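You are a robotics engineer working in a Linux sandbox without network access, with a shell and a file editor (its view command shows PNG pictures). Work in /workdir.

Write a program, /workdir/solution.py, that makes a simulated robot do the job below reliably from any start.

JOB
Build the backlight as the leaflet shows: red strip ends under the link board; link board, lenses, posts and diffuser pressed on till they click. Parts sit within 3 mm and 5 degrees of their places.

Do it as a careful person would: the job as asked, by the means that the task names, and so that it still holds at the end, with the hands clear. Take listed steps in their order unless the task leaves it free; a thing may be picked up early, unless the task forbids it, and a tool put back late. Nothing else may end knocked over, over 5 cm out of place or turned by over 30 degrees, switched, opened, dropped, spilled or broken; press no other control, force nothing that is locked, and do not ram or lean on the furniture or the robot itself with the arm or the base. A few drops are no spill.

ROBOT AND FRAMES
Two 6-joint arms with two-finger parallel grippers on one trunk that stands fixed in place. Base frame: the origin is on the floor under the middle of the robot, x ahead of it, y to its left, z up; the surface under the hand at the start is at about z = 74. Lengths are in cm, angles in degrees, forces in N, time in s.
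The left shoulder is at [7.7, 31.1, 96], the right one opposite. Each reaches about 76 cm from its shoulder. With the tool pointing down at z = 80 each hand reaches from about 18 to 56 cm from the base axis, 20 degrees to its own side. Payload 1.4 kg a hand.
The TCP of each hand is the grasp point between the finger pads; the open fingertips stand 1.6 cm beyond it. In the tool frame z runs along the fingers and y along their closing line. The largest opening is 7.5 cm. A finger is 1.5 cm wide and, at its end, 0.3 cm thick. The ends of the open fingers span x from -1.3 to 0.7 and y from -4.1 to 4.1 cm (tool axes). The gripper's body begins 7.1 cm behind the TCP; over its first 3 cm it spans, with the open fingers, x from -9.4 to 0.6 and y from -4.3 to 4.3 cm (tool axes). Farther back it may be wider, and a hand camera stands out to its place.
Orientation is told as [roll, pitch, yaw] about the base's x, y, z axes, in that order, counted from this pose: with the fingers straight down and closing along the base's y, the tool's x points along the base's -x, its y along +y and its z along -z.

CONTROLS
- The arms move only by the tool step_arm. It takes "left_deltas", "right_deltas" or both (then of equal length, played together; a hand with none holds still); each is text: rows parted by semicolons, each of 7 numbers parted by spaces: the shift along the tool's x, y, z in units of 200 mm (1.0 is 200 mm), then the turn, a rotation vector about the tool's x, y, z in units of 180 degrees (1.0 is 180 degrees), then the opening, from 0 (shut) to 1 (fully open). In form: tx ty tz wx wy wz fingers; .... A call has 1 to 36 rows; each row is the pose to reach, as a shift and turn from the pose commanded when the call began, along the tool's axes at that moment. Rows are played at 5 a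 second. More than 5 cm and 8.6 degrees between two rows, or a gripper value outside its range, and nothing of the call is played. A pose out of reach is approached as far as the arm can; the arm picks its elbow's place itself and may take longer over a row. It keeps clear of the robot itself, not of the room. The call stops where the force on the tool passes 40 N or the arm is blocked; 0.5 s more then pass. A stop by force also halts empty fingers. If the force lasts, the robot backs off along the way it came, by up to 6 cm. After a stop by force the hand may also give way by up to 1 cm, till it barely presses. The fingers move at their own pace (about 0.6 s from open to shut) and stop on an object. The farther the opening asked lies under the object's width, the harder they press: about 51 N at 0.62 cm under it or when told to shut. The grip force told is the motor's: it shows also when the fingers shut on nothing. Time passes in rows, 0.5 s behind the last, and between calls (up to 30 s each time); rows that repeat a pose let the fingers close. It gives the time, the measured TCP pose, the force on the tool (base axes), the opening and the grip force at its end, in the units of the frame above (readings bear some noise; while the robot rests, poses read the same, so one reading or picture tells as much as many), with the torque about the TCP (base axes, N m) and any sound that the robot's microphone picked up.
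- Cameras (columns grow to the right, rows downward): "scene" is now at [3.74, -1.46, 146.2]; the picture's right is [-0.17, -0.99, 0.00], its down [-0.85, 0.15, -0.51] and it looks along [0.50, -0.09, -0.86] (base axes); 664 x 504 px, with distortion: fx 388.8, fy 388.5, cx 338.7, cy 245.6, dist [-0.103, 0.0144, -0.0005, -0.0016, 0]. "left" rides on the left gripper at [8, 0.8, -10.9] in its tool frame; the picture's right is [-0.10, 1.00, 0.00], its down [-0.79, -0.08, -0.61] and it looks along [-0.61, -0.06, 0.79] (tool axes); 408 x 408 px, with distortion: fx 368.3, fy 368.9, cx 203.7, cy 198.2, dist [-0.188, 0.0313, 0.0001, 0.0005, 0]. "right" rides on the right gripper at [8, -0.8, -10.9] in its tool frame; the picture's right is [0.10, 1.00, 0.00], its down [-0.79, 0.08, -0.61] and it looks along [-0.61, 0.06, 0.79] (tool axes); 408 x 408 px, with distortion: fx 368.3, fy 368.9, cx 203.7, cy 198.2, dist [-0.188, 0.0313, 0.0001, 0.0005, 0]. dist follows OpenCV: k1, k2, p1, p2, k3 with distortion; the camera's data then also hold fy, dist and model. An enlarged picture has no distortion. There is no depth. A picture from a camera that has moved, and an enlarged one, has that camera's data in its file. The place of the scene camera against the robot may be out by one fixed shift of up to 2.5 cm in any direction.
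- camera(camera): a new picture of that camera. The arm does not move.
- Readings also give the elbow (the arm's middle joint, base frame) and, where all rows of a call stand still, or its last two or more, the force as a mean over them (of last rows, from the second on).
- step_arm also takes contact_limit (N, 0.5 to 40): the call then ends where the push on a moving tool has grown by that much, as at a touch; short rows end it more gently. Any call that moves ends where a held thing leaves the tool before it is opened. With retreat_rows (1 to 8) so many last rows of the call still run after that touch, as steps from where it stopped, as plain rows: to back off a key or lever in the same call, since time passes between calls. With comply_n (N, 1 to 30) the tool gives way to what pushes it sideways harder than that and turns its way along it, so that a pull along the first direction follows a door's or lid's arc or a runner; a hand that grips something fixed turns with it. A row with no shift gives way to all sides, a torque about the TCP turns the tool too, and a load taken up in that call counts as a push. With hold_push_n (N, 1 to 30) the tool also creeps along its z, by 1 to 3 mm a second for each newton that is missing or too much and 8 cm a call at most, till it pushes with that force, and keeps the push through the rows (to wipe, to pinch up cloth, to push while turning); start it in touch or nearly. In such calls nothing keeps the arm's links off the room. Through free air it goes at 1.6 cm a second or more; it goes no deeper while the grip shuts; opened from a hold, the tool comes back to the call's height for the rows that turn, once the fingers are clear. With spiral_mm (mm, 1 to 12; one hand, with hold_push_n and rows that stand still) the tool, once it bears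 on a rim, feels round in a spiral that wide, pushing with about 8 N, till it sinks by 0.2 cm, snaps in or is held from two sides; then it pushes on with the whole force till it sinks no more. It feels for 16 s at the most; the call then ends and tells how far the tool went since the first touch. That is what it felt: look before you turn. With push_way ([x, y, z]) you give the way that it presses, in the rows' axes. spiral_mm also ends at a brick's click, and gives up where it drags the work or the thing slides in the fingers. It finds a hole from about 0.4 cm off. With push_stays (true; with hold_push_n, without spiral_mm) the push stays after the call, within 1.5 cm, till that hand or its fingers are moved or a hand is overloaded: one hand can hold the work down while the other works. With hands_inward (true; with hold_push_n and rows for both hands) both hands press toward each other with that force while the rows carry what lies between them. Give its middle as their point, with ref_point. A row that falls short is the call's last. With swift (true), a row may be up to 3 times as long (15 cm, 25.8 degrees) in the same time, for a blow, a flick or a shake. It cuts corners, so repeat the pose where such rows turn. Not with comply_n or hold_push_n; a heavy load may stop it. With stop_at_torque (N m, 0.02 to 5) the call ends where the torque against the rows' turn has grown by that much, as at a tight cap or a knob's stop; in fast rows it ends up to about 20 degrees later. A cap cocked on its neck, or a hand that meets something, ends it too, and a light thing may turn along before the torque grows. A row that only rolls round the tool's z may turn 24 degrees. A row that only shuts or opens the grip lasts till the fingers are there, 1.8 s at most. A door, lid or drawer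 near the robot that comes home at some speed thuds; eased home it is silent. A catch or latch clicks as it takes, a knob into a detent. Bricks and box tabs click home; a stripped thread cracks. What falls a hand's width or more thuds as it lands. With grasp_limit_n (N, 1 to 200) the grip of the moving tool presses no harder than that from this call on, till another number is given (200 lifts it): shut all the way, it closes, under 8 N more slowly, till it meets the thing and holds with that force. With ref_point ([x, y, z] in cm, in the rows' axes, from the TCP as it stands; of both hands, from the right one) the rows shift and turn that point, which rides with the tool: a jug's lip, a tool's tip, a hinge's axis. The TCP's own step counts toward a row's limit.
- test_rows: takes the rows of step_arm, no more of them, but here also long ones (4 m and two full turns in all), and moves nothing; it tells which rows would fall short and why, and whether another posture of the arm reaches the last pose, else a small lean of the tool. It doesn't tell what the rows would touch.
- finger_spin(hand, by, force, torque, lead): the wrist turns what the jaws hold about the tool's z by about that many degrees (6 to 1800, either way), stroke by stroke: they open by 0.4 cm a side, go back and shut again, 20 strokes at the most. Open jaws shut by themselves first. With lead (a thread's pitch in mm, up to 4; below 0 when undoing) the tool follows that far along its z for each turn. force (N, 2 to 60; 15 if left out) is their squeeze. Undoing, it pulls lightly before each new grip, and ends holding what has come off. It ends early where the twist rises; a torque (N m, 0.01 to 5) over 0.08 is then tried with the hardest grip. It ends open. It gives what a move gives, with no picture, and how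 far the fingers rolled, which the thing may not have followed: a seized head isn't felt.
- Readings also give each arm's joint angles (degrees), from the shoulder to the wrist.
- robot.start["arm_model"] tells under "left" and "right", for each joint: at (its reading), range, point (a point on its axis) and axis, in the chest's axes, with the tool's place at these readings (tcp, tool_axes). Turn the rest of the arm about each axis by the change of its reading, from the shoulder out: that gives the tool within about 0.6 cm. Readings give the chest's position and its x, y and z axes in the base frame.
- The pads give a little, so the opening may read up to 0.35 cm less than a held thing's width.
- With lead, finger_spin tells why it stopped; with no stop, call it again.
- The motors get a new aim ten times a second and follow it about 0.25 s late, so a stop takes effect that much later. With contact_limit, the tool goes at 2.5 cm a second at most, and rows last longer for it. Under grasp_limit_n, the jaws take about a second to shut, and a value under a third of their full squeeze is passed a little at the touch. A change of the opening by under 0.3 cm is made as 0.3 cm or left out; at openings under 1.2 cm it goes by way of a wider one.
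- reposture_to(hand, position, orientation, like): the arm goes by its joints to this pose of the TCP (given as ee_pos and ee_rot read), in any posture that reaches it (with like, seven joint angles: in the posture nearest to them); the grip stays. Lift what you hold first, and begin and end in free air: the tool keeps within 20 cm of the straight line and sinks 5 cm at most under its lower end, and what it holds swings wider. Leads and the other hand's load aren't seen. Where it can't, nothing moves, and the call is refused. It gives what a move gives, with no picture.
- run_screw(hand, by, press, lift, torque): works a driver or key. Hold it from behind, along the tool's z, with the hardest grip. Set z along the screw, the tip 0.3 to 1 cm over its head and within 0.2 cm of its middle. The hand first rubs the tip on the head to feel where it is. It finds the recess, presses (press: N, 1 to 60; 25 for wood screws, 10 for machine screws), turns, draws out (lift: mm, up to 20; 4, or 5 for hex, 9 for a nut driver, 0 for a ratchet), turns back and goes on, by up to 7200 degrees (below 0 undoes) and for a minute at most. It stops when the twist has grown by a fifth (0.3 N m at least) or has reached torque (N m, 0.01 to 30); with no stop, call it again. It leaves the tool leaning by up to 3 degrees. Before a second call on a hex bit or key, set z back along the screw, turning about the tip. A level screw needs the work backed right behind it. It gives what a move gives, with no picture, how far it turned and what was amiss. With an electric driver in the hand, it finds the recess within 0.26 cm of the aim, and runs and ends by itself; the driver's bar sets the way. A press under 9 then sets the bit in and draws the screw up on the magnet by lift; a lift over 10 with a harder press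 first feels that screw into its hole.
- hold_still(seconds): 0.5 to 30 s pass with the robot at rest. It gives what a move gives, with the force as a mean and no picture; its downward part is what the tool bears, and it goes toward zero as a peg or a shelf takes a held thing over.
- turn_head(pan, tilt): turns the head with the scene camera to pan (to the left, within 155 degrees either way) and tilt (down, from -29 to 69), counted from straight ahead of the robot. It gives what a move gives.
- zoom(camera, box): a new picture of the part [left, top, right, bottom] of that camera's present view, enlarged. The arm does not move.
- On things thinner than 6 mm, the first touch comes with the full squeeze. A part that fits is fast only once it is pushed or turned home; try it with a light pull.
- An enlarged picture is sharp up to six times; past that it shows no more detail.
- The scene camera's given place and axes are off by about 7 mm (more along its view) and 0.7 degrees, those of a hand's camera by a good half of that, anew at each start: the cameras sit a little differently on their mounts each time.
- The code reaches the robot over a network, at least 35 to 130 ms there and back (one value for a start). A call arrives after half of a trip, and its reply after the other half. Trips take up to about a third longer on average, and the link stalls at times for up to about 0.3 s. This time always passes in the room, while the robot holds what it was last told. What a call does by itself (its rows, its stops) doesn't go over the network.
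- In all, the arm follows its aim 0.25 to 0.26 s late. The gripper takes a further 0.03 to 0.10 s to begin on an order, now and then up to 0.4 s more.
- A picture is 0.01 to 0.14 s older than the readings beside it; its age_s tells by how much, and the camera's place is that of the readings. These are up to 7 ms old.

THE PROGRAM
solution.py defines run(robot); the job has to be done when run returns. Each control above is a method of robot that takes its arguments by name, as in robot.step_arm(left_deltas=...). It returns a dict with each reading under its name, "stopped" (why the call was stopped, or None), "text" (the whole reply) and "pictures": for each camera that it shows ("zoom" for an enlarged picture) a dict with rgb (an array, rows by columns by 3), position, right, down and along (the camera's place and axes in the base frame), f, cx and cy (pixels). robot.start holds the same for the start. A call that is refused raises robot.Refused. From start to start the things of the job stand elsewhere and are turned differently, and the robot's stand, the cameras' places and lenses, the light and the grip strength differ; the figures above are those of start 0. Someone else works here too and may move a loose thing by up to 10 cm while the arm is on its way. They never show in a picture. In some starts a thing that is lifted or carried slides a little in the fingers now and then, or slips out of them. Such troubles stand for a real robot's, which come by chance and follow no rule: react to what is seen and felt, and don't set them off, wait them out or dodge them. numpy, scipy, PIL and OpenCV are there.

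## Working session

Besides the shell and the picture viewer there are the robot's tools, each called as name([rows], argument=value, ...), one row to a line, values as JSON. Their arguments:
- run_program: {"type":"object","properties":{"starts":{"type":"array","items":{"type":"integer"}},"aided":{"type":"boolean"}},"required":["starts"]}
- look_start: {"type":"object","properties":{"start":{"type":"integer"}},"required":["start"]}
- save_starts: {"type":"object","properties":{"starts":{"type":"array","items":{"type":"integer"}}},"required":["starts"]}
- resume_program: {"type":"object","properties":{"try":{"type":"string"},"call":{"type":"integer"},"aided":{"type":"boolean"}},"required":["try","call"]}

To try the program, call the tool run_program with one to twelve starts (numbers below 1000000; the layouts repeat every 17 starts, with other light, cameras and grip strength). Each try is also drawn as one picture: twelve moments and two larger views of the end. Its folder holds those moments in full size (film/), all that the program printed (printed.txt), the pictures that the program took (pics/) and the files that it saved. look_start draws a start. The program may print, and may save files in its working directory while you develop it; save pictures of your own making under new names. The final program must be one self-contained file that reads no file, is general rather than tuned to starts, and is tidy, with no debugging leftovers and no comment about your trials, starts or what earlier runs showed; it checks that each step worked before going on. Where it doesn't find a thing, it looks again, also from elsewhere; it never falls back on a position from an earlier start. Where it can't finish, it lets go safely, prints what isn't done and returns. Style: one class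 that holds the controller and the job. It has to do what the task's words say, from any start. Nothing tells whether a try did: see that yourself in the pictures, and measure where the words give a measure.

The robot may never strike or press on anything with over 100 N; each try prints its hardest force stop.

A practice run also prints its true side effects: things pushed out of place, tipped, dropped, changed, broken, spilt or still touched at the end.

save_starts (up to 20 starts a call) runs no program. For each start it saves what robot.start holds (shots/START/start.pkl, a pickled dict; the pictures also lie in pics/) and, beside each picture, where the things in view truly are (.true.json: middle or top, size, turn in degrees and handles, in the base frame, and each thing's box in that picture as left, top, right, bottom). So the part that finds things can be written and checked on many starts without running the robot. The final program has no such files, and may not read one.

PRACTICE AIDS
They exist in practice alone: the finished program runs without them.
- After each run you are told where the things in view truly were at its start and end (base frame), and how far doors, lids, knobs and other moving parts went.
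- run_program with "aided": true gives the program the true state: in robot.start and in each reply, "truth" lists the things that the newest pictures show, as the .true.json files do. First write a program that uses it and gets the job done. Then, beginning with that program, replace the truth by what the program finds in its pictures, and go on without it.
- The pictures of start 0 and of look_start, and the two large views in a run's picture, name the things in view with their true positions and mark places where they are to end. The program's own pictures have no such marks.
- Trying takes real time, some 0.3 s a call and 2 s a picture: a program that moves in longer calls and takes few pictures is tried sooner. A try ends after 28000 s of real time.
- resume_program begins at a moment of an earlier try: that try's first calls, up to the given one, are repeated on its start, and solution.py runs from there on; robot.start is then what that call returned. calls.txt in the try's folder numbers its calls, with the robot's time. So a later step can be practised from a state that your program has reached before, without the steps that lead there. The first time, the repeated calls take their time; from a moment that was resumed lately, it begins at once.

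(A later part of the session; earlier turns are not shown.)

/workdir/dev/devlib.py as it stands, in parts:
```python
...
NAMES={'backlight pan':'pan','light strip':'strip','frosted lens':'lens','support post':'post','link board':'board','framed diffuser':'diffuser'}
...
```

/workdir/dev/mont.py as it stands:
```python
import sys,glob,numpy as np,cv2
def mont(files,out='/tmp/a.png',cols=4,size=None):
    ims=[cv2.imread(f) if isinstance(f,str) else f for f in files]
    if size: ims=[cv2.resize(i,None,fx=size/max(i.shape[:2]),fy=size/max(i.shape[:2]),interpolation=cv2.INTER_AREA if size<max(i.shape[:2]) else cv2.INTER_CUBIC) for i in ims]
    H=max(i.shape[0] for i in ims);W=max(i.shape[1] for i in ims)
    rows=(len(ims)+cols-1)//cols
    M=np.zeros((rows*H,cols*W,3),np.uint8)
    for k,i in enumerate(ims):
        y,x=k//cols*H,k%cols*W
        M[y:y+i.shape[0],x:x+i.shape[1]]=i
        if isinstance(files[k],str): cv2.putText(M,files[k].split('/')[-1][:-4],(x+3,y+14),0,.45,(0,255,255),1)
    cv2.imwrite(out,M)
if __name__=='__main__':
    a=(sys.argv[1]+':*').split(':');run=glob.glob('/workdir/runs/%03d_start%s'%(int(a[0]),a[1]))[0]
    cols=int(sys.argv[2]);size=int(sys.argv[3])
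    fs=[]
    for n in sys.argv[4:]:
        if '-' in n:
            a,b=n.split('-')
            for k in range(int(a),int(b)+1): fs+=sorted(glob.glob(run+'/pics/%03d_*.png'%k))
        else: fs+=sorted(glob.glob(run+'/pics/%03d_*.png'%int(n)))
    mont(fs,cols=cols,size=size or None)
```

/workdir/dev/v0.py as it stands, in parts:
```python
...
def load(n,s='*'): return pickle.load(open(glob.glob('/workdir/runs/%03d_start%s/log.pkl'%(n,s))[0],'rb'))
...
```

```bash
cd /workdir; cat dev/mk.sh dev/devhead.py dev/devlib.py dev/e5.py dev/off.py; cat dev/par.json
```

```text
#!/bin/bash
cd /workdir; cat dev/devhead.py src/p[0-9]*.py dev/devlib.py "${@/#/dev/}" > solution.py; python3 -m py_compile solution.py
import os
os.environ.setdefault('OPENBLAS_NUM_THREADS','1')

import pickle,time,traceback,zlib
np.set_printoptions(precision=2,suppress=True,linewidth=200)
NAMES={'backlight pan':'pan','light strip':'strip','frosted lens':'lens','support post':'post','link board':'board','framed diffuser':'diffuser'}
class Tap:
    def __init__(s,robot):
        s._r=robot;s.start=robot.start;s.Refused=robot.Refused;s.n=0;s.f=open('log.pk','wb');s.truth=[];s.dump(('start',{},robot.start))
    def dump(s,e):
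        name,k,r=e;r=dict(r);r['pictures']={c:{**p,'rgb':cv2.imencode('.png',np.ascontiguousarray(p['rgb']))[1]} for c,p in r.get('pictures',{}).items()}
        pickle.dump((name,k,r),s.f);s.f.flush()
    def __getattr__(s,name):
        def call(**k):
            r=getattr(s._r,name)(**k);s.n+=1;s.dump((name,k,r))
            if r.get('pictures'):
                T=r.get('truth',[]);s.truth=T['things'] if isinstance(T,dict) else T
            return r
        return call
LOG=open('dev.txt','w',buffering=1) if not os.environ.get('OFFLINE') else None
def say(*a): print(*a,file=LOG)
def true_pose(t):
    k=NAMES[t['name']];return pose(t['centre'],spin((t['yaw']+(180 if k=='post' and t['tilt']>45 else 0))*Z)@spin((90 if t['tilt']>60 else 0)*Y))@pose((0,0,-t['size'][2]/2))
def zoom_at(d,arm,point,half):
    pic=d.snap(arm);u=project(pic,carry(inverse(d.where(arm.camera)),point));u=np.clip(u,half,407-half)
    d.robot.zoom(camera=arm.hand,box=[int(u[0]-half),int(u[1]-half),int(u[0]+half),int(u[1]+half)])
def view_pose(d,arm,T,lean,side,turn,dist):
    R=spin(heading(T-shoulder(arm.hand))*Z)@spin(-lean*Y)@spin(side*X)@spin(turn*Z)@DOWN
    return pose(T-dist*R@SIGHT-R@arm.mount[:3,3],R)
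def run(robot):
    r=Tap(robot);d=Backlight(r)
    try:
        for h,a in d.arms.items(): d.travel(a,PARKED[h],95)
        r.turn_head(pan=0,tilt=58);r.camera(camera='scene');T=[t for t in r.truth if t['name'] in NAMES]
        for v in (100,250):
            for u in (30,235,440): r.zoom(camera='scene',box=[u,v,u+224,v+170])
        for t in T:
            if t['tilt'] in(0,90): d.new_thing(NAMES[t['name']],true_pose(t),[.04,.04,.03,.1,.1,.3])
        pan=d.things('pan')[0]
        for h in ('right','left'):
            a=d.arms[h];c=d.where(pan)[:3,3]
            loose=sorted(d.things('lens','post','board','strip') if h=='left' else d.things('diffuser'),key=lambda n:norm(d.where(n)[:2,3]-shoulder(h)[:2]))
            L=[(c,0,0,26),(c,0,-60,24),(c,10,60,26),(c,-12,0,22)]+[(d.where(n)[:3,3],0,t,21) for n,t in zip(loose[::2],[0,50,-50,90,0,-90,0])]
            for i,(P,side,turn,dist) in enumerate(L):
                for lean in (0,10,20,30,40):
                    W=view_pose(d,a,P,lean,side,turn,dist+max(0,lean-10)*.4)
                    if joint_margin(solve_joints(h,W))>6 and W[0,3]>27 and W[2,3]>81: break
                else: continue
                a.opening=[7.5,3,5,2][i%4];d.travel(a,W,84);pic=d.snap(a)
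                if i<4: say('fingers',[d.observe(pic,a,body=b,where=d.fingers(a)[j][1]) for j,b in enumerate(FINGERS.values())])
                o=[]
                for n in sorted(d.things(),key=lambda n:-norm(SHAPES[n.kind].corners).max()):
                    f=d.compare(pic,n)
                    if f and f.count>24: ok=d.observe(pic,n);o.append('%s %.2f/%d s%.0f %s %s'%(n.kind,f.share,f.count,f.surprise,f.twist[:3],'' if ok else 'NO'))
                say(r.n,h,lean,a.joints,'miss',a.joints-d.motor_joints(a,W),'\n    '+'; '.join(o))
                if i in(1,2,4,5) and P[0]<60: zoom_at(d,a,P+([0,0,0] if i>3 else d.where(pan)[:3,:3]@[(-8,7)[i-1],0,1]),80)
            say(h,a.errors,a.camera.local[:3,3]-a.mount[:3,3])
            if h=='right':
                a.aim_known=False;d.regain_aim(a);say('regain',a.aim-a.joints,d.reply['text'][:200]);a.opening=7.5;d.travel(a,PARKED[h],88);say('parked',a.aim-a.joints)
    except Exception: say(traceback.format_exc());print('EXC')
import os,glob,sys
os.environ['OFFLINE']='1';os.environ['OPENBLAS_NUM_THREADS']='1'
for f in sorted(glob.glob('/workdir/src/p[0-9]*.py'))+['/workdir/dev/devlib.py']: exec(compile(open(f).read(),f,'exec'))
from mont import mont
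def rundir(n,s): return glob.glob('/workdir/runs/%03d_start%s'%(n,s))[0]
def readlog(n,s,pics=True):
    f=open(rundir(n,s)+'/log.pk','rb');out=[]
    while True:
        try: name,k,r=pickle.load(f)
        except EOFError: return out
        if pics:
            for p in r['pictures'].values(): p['rgb']=cv2.imdecode(p['rgb'],1)
        out.append((name,k,r))
def truth(r):
    T=r.get('truth',[]);return T['things'] if isinstance(T,dict) else T
def rtool(r,h): return pose(r[h+'_ee_pos'],Rotation.from_euler('xyz',r[h+'_ee_rot'],degrees=True).as_matrix()@DOWN)
def draw(pic,fits,k=2):
    im=cv2.resize(np.clip(pic.rgb,0,255).astype(np.uint8)[...,::-1],None,fx=k,fy=k,interpolation=cv2.INTER_CUBIC)
    for f in fits:
        if f is None: continue
        for (u,v),g in zip(f.line.pixels,f.found):
            cv2.circle(im,(int((u+.5)*k*16-8),int((v+.5)*k*16-8)),12,(0,255,0) if g>.5 else (0,0,255),-1,cv2.LINE_AA,4)
    return im
{"floor": 0.43967919596241994, "wall": 0.2610202252447977, "rib_y": 4.211206671306737, "ribtop": 1.0706065653140908, "p0": -8.521881670950403, "p1": 7.016371894012781, "pr": 0.20164877466061115, "pr2": 0.18720229092392915, "ph": 0.39085324893215745, "sx": -10.8306868370077, "sw": 0.7556870754084879, "sl": 2.446893783228239, "stop": 1.8068977993032351, "sy": 1.705344246873447, "sr": 0.2455261314415899, "sr2": 0.2537070513742513, "sh": 0.34230369463639493, "b0": -5.014903487727706, "b1": 1.802070040016879, "b2": 8.617929705786944, "br": 0.2575087185262234, "br2": 0.26366868230523594, "bh": 0.3980266353369445, "st": 0.15887667689254387, "h0": -8.461706682032823, "h1": 7.010086171956552, "hr": 0.2586805469495077, "l0": -5.96533979257876, "l1": -0.7700756481347213, "l2": 4.424471765854073, "l3": 9.6121317289932, "lr": 0.2696703067894451, "lr2": 0.28554407837169604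, "lh": 0.10904260538433347, "r0": -11.394125680187832, "r1": -10.129600727652305, "rw": 0.7610742726328753, "rh": 0.7, "lens_r": 0.9, "lens_h": 0.818473096375829, "lens_r2": 0.55, "post_h": 1.2209343340203416, "post_r": 0.65, "cone_r": 0.452875293176891, "cone_r2": 0.15622522780584136, "bt": 0.29630638605300746, "bhy": 1.7046906041898144, "bhr": 0.28908487981006536, "k0": 0.8633361490532396, "k1": 3.314564001817275, "k2": 5.048327055448357, "kw": 0.7485215732444949, "kw0": 0.7529939860444507, "kh": 1.1, "kh0": 1.101508921305931, "rim": 1.1631640287919385, "sheet": 1.1013368875577716, "fx": 0.65, "fy": 0.0077597403456035425, "fb": -0.509219124164928, "fb2": -2.4317102428968864, "ft": 0.268003967366768, "ft2": 0.6752310346740943, "fz": 1.6000166928303776, "fx2": 0.6768080246112597}
```

View /workdir/start0/pics/000_scene.png

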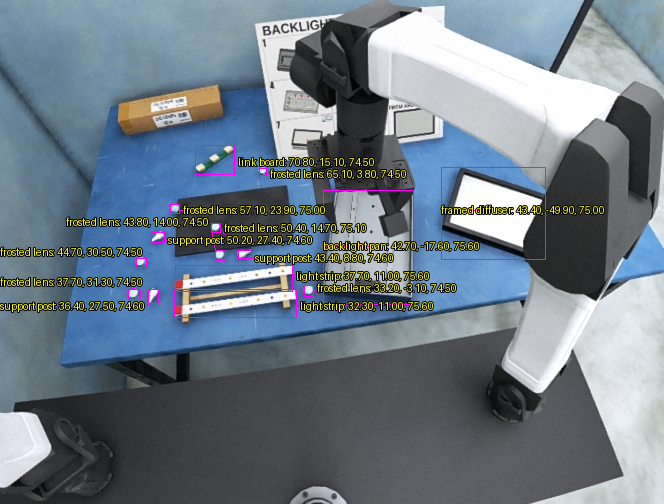

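```bash
cd /workdir; ls shots/0 shots/0/pics runs; cat shots/0/pics/*scene*.true.json | head -c 5000; cat dev/mont.py; cat dev/b3.py
```

```text
runs:
002_start0
003_start0
004_start0
005_start0
006_start0
007_start1
007_start12
007_start16
007_start2
007_start7
007_start8
008_start1
008_start12
008_start16
008_start7
008_start8
009_start0
009_start10
009_start13
009_start15
009_start3
009_start5
009_start9

shots/0:
pics
start.pkl

shots/0/pics:
000_left.json
000_left.png
000_left.true.json
000_right.json
000_right.png
000_right.true.json
000_scene.json
000_scene.png
000_scene.true.json
{"time_s": 0.0, "things": [{"name": "backlight pan", "centre": [42.7, -17.6, 75.6], "size": [27.0, 17.0, 3.2], "yaw": -15.0, "tilt": 0, "foot_top_z": [74.0, 77.2], "box": [323, 190, 413, 304]}, {"name": "light strip", "centre": [32.3, 11.0, 75.6], "size": [23.0, 1.8, 0.7], "yaw": -90.0, "tilt": 0, "foot_top_z": [75.2, 75.9], "box": [174, 289, 296, 317]}, {"name": "light strip", "centre": [37.7, 11.0, 75.6], "size": [23.0, 1.8, 0.7], "yaw": -90.0, "tilt": 0, "foot_top_z": [75.2, 75.9], "box": [175, 265, 292, 291]}, {"name": "link board", "centre": [70.8, 15.1, 74.5], "size": [1.6, 10.2, 1.1], "yaw": 36.0, "tilt": 0, "foot_top_z": [74.0, 75.1], "box": [195, 145, 234, 174]}, {"name": "frosted lens", "centre": [57.1, 23.9, 75.0], "size": [1.8, 1.8, 1.1], "yaw": 65.0, "tilt": 37, "foot_top_z": [73.8, 76.1], "box": [170, 204, 179, 213]}, {"name": "frosted lens", "centre": [37.7, 31.3, 74.5], "size": [1.8, 1.8, 1.1], "yaw": -84.0, "tilt": 0, "foot_top_z": [74.0, 75.1], "box": [128, 289, 140, 299]}, {"name": "frosted lens", "centre": [44.7, 30.5, 74.5], "size": [1.8, 1.8, 1.1], "yaw": -111.0, "tilt": 0, "foot_top_z": [74.0, 75.1], "box": [136, 258, 146, 267]}, {"name": "frosted lens", "centre":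 [33.2, -3.1, 74.5], "size": [1.8, 1.8, 1.1], "yaw": 101.0, "tilt": 0, "foot_top_z": [74.0, 75.1], "box": [304, 285, 313, 296]}, {"name": "frosted lens", "centre": [50.4, 14.7, 75.1], "size": [1.8, 1.8, 1.1], "yaw": -47.0, "tilt": 0, "foot_top_z": [74.6, 75.7], "box": [211, 223, 220, 232]}, {"name": "frosted lens", "centre": [65.1, 3.8, 74.5], "size": [1.8, 1.8, 1.1], "yaw": -104.0, "tilt": 0, "foot_top_z": [74.0, 75.1], "box": [259, 168, 266, 175]}, {"name": "frosted lens", "centre": [43.8, 14.0, 74.5], "size": [1.8, 1.8, 1.1], "yaw": 173.0, "tilt": 0, "foot_top_z": [74.0, 75.1], "box": [215, 250, 225, 260]}, {"name": "frosted lens", "centre": [61.7, -8.0, 74.5], "size": [1.8, 1.8, 1.1], "yaw": 40.0, "tilt": 0, "foot_top_z": [74.0, 75.1]}, {"name": "support post", "centre": [36.4, 27.5, 74.6], "size": [1.3, 1.3, 2.7], "yaw": -21.0, "tilt": 90, "foot_top_z": [74.0, 75.3], "box": [148, 289, 158, 303]}, {"name": "support post", "centre": [50.2, 27.4, 74.6], "size": [1.3, 1.3, 2.7], "yaw": -57.0, "tilt": 90, "foot_top_z": [74.0, 75.3], "box": [151, 232, 164, 242]}, {"name": "support post", "centre": [43.4, 8.8, 74.6], "size": [1.3, 1.3, 2.7], "yaw": 104.0, "tilt": 90, "foot_top_z": [74.0, 75.3], "box": [238, 250, 251, 258]}, {"name": "framed diffuser", "centre": [43.4, -49.9, 75.0], "size": [27.8, 17.8, 2.0], "yaw": -121.0, "tilt": 0, "foot_top_z": [74.0, 76.0], "box": [441, 167, 545, 259]}]}import sys,glob,numpy as np,cv2
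def mont(files,out='/tmp/a.png',cols=4,size=None):
    ims=[cv2.imread(f) if isinstance(f,str) else f for f in files]
    if size: ims=[cv2.resize(i,None,fx=size/max(i.shape[:2]),fy=size/max(i.shape[:2]),interpolation=cv2.INTER_AREA if size<max(i.shape[:2]) else cv2.INTER_CUBIC) for i in ims]
    H=max(i.shape[0] for i in ims);W=max(i.shape[1] for i in ims)
    rows=(len(ims)+cols-1)//cols
    M=np.zeros((rows*H,cols*W,3),np.uint8)
    for k,i in enumerate(ims):
        y,x=k//cols*H,k%cols*W
        M[y:y+i.shape[0],x:x+i.shape[1]]=i
        if isinstance(files[k],str): cv2.putText(M,files[k].split('/')[-1][:-4],(x+3,y+14),0,.45,(0,255,255),1)
    cv2.imwrite(out,M)
if __name__=='__main__':
    a=(sys.argv[1]+':*').split(':');run=glob.glob('/workdir/runs/%03d_start%s'%(int(a[0]),a[1]))[0]
    cols=int(sys.argv[2]);size=int(sys.argv[3])
    fs=[]
    for n in sys.argv[4:]:
        if '-' in n:
            a,b=n.split('-')
            for k in range(int(a),int(b)+1): fs+=sorted(glob.glob(run+'/pics/%03d_*.png'%k))
        else: fs+=sorted(glob.glob(run+'/pics/%03d_*.png'%int(n)))
    mont(fs,cols=cols,size=size or None)
from off import *
O=pickle.load(open('/tmp/b1.pkl','rb'));O=[o for o in O if o['got']]
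keys=sorted({(o['s'],o['h']) for o in O})
def fit(per,shared,name,base=(0,0),link=(0,0),pr=0):
    rowsA=[];ys=[]
    np_=sum(len(s) for f,s in per)+6+6+24;ns=sum(len(s) for f,s in shared)
    for o in O:
        h=o['h'];q=o['q'];pts,ax,tool=linkage(h,q);cam=tool@o['mount'];R=tool[:3,:3]
        y=np.r_[o['local'][:3,3]-o['mount'][:3,3],spin_of(o['local']@inverse(o['mount']))]
        B=np.kron(np.eye(2),R.T);J=B@twist_columns(ax,pts,cam[:3,3]);o['tau']=weight_torques(h,q)
        Jb=B@np.hstack([np.eye(6)[:,:3],twist_columns(np.eye(3),shoulder(h),cam[:3,3])])
        s_=SIDE[h];F=[spin(s_*q[0]*Z)];F+=[F[0]@spin(q[1]*Y)];F+=[F[1]@spin((q[2]-90)*Y)];F+=[F[2]@spin((q[3]-90)*Y)]
        Jl=np.hstack([B@np.hstack([np.eye(6)[:,:3]@f,twist_columns(f.T,p,cam[:3,3])])*np.repeat(link,3) for f,p in zip(F,pts[1:])])
        A=np.zeros((6,np_*len(keys)+ns));k=keys.index((o['s'],h))*np_
        A[:,k:k+np_]=np.hstack([J*f(o)*s for f,s in per]+[np.eye(6)*[.3,.3,.3,.3,.3,.3],Jb*np.repeat(base,3),Jl])
        if ns: A[:,-ns:]=np.hstack([J*f(o)*s for f,s in shared])
        W=np.linalg.inv(np.linalg.cholesky(o['C']+J@J.T*.05**2));rowsA.append(W@A);ys.append(W@y)
    A=np.vstack(rowsA);y=np.concatenate(ys);w=np.ones(len(y))
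    for it in range(4):
        H=A.T@(A*w[:,None])+np.eye(A.shape[1]);x=np.linalg.solve(H,A.T@(w*y));r=y-A@x;w=np.repeat(1/(1+(r.reshape(-1,6)**2).sum(1)/20),6)
    cost=20*np.log(1+(r.reshape(-1,6)**2).sum(1)/20).sum()
    print('%-28s cost %.0f prior %.0f -2logE %.0f'%(name,cost,x@x,cost+x@x+np.linalg.slogdet(H)[1]),(x[-ns:].reshape(-1,6)*[s for f,s in shared]).round(2).tolist() if ns else '')
    return x[:np_*len(keys)].reshape(len(keys),-1)
one=lambda o:1;tau=lambda o:o['tau'];dirn=lambda o:-np.sign(o['q']-o['prev']);sg=lambda o:np.tanh(o['tau']/.05)
mid=np.array([0,45,80,55,90,0]);lin=lambda o:np.radians(o['q']-mid);S=lambda v:np.ones(6)*v
s1=lambda o:np.sin(np.radians(o['q']));c1=lambda o:np.cos(np.radians(o['q']));s2=lambda o:np.sin(np.radians(2*o['q']));c2=lambda o:np.cos(np.radians(2*o['q']))

sh=[(tau,np.array([.01,.1,.2,.5,.5,.3])),(dirn,S(.3)),(sg,np.array([.01,.01,.01,.3,.3,.3]))];P=[(one,S(1.2))]
fit(P,sh,'bt',(.5,0));fit(P,sh,'br',(0,.7));x=fit(P,sh,'b',(.5,.5));print((x[:,12:18]*.5).round(2))
fit(P,sh,'link t',(0,0),(.2,0));fit(P,sh,'link r',(0,0),(0,.4));fit(P,sh,'b+link t',(.5,.5),(.1,0));fit(P,sh,'b+link r',(.5,.5),(0,.2))
fit(P+[(dirn,S(.1))],sh,'b+dir',(.5,.5));fit(P+[(lin,S(.4))],sh,'b+lin',(.5,.5));fit(P+[(s2,S(.2)),(c2,S(.2))],sh,'b+sin2',(.5,.5));fit(P+[(tau,np.array([.01,.05,.1,.3,.3,.3]))],sh,'b+tau',(.5,.5))
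```

```bash
cd /workdir/dev; cat > c1.py <<'E'
from off import *
import json
for s in range(17):
    T={}
    for f in glob.glob('/workdir/shots/%d/pics/*.true.json'%s):
        for t in json.load(open(f))['things']:
            if t['name'] in NAMES: T[(t['name'],tuple(t['centre']))]=t
    o=[]
    for t in sorted(T.values(),key=lambda t:NAMES[t['name']]):
        k=NAMES[t['name']]
        if k in('strip','board','pan','diffuser'): o.append('%s(%.0f,%.0f y%.0f t%d z%.1f)'%(k[0],*t['centre'][:2],t['yaw'],t['tilt'],t['foot_top_z'][0]-74))
    print(s,' '.join(o),'post tilts',[t['tilt'] for t in T.values() if 'post' in t['name']],'lens',[t['tilt'] for t in T.values() if 'lens' in t['name'] and t['tilt']],len(T))
E
python3 c1.py; cat models.py | head -60
```

```text
0 b(71,15 y36 t0 z0.0) d(43,-50 y-121 t0 z0.0) p(43,-18 y-15 t0 z0.0) s(32,11 y-90 t0 z1.2) s(38,11 y-90 t0 z1.2) post tilts [90, 90, 90] lens [37] 16
1 b(39,20 y-178 t90 z0.0) d(50,-43 y93 t0 z0.0) p(45,-4 y-17 t0 z0.0) s(26,6 y-85 t3 z0.0) s(22,22 y-91 t0 z0.0) post tilts [90, 90, 90] lens [] 16
2 b(71,17 y96 t0 z0.0) d(46,-53 y152 t0 z0.0) p(43,-14 y-95 t0 z0.0) s(25,-7 y103 t0 z0.0) s(29,30 y-81 t6 z0.0) post tilts [90, 90, 90] lens [] 16
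3 b(21,-13 y-23 t0 z0.0) d(40,-54 y102 t0 z0.0) p(42,-16 y-122 t0 z0.0) s(21,13 y87 t4 z0.0) s(28,16 y-90 t0 z1.2) post tilts [90, 90, 90] lens [] 16
4 b(60,2 y88 t0 z0.0) d(51,-38 y-8 t0 z0.0) p(41,-10 y92 t0 z0.0) s(35,36 y-87 t0 z1.2) s(42,25 y95 t0 z0.0) post tilts [90] lens [] 14
5 b(51,18 y80 t6 z0.0) d(38,-41 y-177 t0 z0.0) p(38,-8 y-91 t0 z0.0) s(20,19 y-89 t0 z1.2) s(25,19 y-89 t0 z1.2) post tilts [90, 90, 90] lens [] 15
6 b(47,-6 y-21 t0 z0.0) d(49,-47 y61 t0 z0.0) p(30,-12 y83 t0 z0.0) s(21,28 y-79 t6 z0.0) s(27,18 y-93 t0 z1.2) post tilts [90, 90, 90] lens [] 15
7 b(46,27 y23 t0 z0.6) d(47,-45 y85 t0 z0.0) p(47,-11 y-80 t0 z0.0) s(25,31 y99 t48 z0.0) s(32,24 y-97 t0 z1.2) post tilts [90, 90, 90] lens [] 16
8 b(51,7 y18 t0 z0.6) d(53,-54 y-110 t0 z0.0) p(46,-20 y5 t0 z0.0) s(29,16 y-91 t3 z0.4) s(24,16 y-94 t43 z0.0) post tilts [86, 90, 90] lens [32] 16
9 b(29,-20 y-11 t0 z0.0) d(53,-54 y-86 t0 z0.0) p(45,-24 y-91 t0 z0.0) s(37,7 y96 t3 z0.4) s(46,30 y175 t0 z0.0) post tilts [90, 82, 90] lens [27] 16
10 b(61,14 y-118 t6 z0.0) d(50,-53 y-22 t0 z0.0) p(41,-19 y1 t0 z0.0) s(35,21 y-88 t0 z1.2) s(41,21 y-81 t0 z1.2) post tilts [90, 90, 90] lens [] 16
11 b(22,-21 y48 t0 z0.0) d(44,-45 y-90 t0 z0.0) p(40,-14 y-86 t0 z0.0) s(21,9 y78 t5 z0.0) s(28,21 y-89 t0 z1.2) post tilts [90, 90, 90] lens [] 16
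12 b(61,16 y43 t4 z0.0) d(46,-38 y170 t0 z0.0) p(45,-1 y-96 t0 z0.0) s(32,30 y-80 t0 z1.2) s(42,34 y-115 t4 z0.0) post tilts [90, 90, 90] lens [] 15
13 b(46,5 y-25 t0 z0.6) d(49,-57 y1 t0 z0.0) p(45,-22 y94 t0 z0.0) s(31,5 y-89 t0 z1.2) s(37,5 y-89 t0 z1.2) post tilts [90, 90, 90] lens [] 16
14 b(47,11 y38 t4 z0.0) d(47,-45 y-148 t0 z0.0) p(42,-15 y21 t0 z0.0) s(30,28 y-55 t4 z0.0) s(44,48 y152 t0 z0.0) post tilts [90, 90, 90] lens [] 16
15 b(61,26 y167 t4 z0.0) d(65,-58 y-47 t0 z0.0) p(42,-26 y-159 t0 z0.0) s(31,12 y-84 t0 z1.2) s(36,13 y-84 t0 z1.2) post tilts [90, 90, 90] lens [] 16
16 b(28,10 y-5 t0 z0.0) d(31,-57 y-126 t0 z0.0) p(31,-21 y158 t0 z0.0) s(23,16 y-91 t0 z1.2) post tilts [90, 90, 90] lens [] 15
import sys;sys.path.insert(0,'/workdir/src')
from p1_geom import *
PAR=dict(floor=.2,wall=.2,rib_y=4.3,ribtop=.7,p0=-8.3,p1=7.6,pr=.21,pr2=.12,ph=.6,sx=-10.7,sw=.75,sl=2.5,stop=1.45,sy=1.75,sr=.28,sr2=.13,sh=.5,b0=-4.75,b1=2.2,b2=9.1,br=.23,br2=.13,bh=.55,
 st=.2,h0=-8.0,h1=8.0,hr=.28,l0=-5.3,l1=-.1,l2=5.1,l3=10.3,lr=.28,lr2=.15,lh=.45,r0=-11.4,r1=-9.8,rw=.8,rh=.7,
 lens_r=.9,lens_h=.8,lens_r2=.55,post_h=1.2,post_r=.65,cone_r=.42,cone_r2=.16,
 bt=.2,bhy=1.75,bhr=.3,k0=.8,k1=3.5,k2=5.05,kw=.7,kw0=.7,kh=1.1,kh0=1.1,
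 rim=1.2,sheet=1.3,
 fx=.65,fy=.08,fb=.0,fb2=-2.,ft=.25,ft2=.6,fz=1.6,fx2=.65)
def build(kind,p):
    p=Record(**p)
    if kind=='pan':
        w=p.wall;o=dict(shortest=5,step=.7);S=[]
        for s in (1,-1):
            for xs,ys in (((-13.5,13.5),s*np.array([8.5-w,8.5])),(s*np.array([13.5-w,13.5]),(-8.5,8.5))):
                W=box(xs,ys,(p.floor,3.19),DARK,**o);e=W.edges;W.edges=e[(e[:,2]<1)&(abs(e[:,0])<13.49)&(abs(e[:,1])<8.49)]
                S+=[W,box(xs,ys,(3.19,3.2),LIGHT,**o)]
        S+=[box(span(p.sx,p.sw),span(0,p.sl),(p.floor,p.stop),DARK)]
        for s in (1,-1):
            S+=[cone(x,s*p.rib_y,(p.ribtop,p.ribtop+p.ph),(p.pr,p.pr2),YELLOW) for x in (p.p0,p.p1)]+[cone(p.sx,s*p.sy,(p.stop,p.stop+p.sh),(p.sr,p.sr2),YELLOW)]
        S+=[cone(x,0,(p.floor,p.floor+p.bh),(p.br,p.br2),DARK) for x in (p.b0,p.b1,p.b2)]
    if kind=='strip':
        S=[box((-11.5,11.5),(-.9,.9),(0,p.st),LIGHT,shortest=1,step=.45),box((p.r0,p.r1),span(0,p.rw),(p.st,p.rh),RED)]
        S+=[cone(x,0,(p.st-.001,p.st+.001),(p.hr,p.hr),DARK,shortest=.05) for x in (p.h0,p.h1)]+[cone(x,0,(p.st,p.st+p.lh),(p.lr,p.lr2),YELLOW) for x in (p.l0,p.l1,p.l2,p.l3)]
    if kind=='lens':
        S=[cone(0,0,(0,p.lens_h),(p.lens_r,p.lens_r),ANY,creases=True,sides=32,step=.2),cone(0,0,(p.lens_h,1.05),(p.lens_r-.03,p.lens_r2),sides=12)]
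    if kind=='post':
        S=[cone(0,0,(0,p.post_h),(p.post_r,p.post_r),LIGHT,sides=24,step=.15),cone(0,0,(p.post_h,2.7),(p.cone_r,p.cone_r2),LIGHT,step=.15)]
    if kind=='board':
        S=[box((-.8,.8),(-5.1,5.1),(0,p.bt),GREEN,shortest=1),box(span(0,p.kw0),span(0,p.k0),(p.bt,p.kh0),LIGHT,creases=True)]
        for s in (1,-1): S+=[box(span(0,p.kw),(s*p.k1,s*p.k2),(p.bt,p.kh),LIGHT,creases=True),cone(0,s*p.bhy,(p.bt-.001,p.bt+.001),(p.bhr,p.bhr),DARK,shortest=.05)]
    if kind=='diffuser':
        S=[box(span(0,13.9-p.rim),span(0,8.9-p.rim),(p.sheet-.01,p.sheet),LIGHT,step=.7)]
        for s in (1,-1): S+=[box(xs,ys,(0,2),DARK,shortest=5,step=.7) for xs,ys in (((-13.9,13.9),s*np.array([8.9-p.rim,8.9])),(s*np.array([13.9-p.rim,13.9]),(-8.9,8.9)))]
    if kind=='finger':
        def ring(z,fx,b,t): return [(fx,p.fy,z),(fx,p.fy+t,z),(b,p.fy+t*.6,z),(b,p.fy,z)]
        S=[solid(ring(-.8,p.fx2,p.fb2,p.ft2),ring(p.fz,p.fx,p.fb,p.ft),DARK,step=.12)]
        S[0].edges=S[0].edges[S[0].edges[:,2]>-.7]
        S+=[solid(ring(-7.5,.65,-7,3.5),ring(-.7,.65,-2,.6))]
    return shape(S)
def mirror(b):
    m=np.array([1,-1,1]);out=[]
    for s in b.solids:
        e=s.edges.copy();e[:,:12]*=np.tile(m,4)
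        out.append(Record(edges=e,normals=s.normals*m,offsets=s.offsets,corners=s.corners*m,middle=s.middle*m,radius=s.radius))
    return shape(out)
def draw(pic,fits,k=2):
    im=cv2.resize(pic.rgb.astype(np.uint8)[...,::-1],None,fx=k,fy=k,interpolation=cv2.INTER_CUBIC)
    for f in fits:
        if f is None: continue
        for (u,v),g in zip(f.line.pixels,f.found):
            cv2.circle(im,(int((u+.5)*k*16-8),int((v+.5)*k*16-8)),12,(0,255,0) if g>.5 else (0,0,255),-1,cv2.LINE_AA,4)
    return im
```

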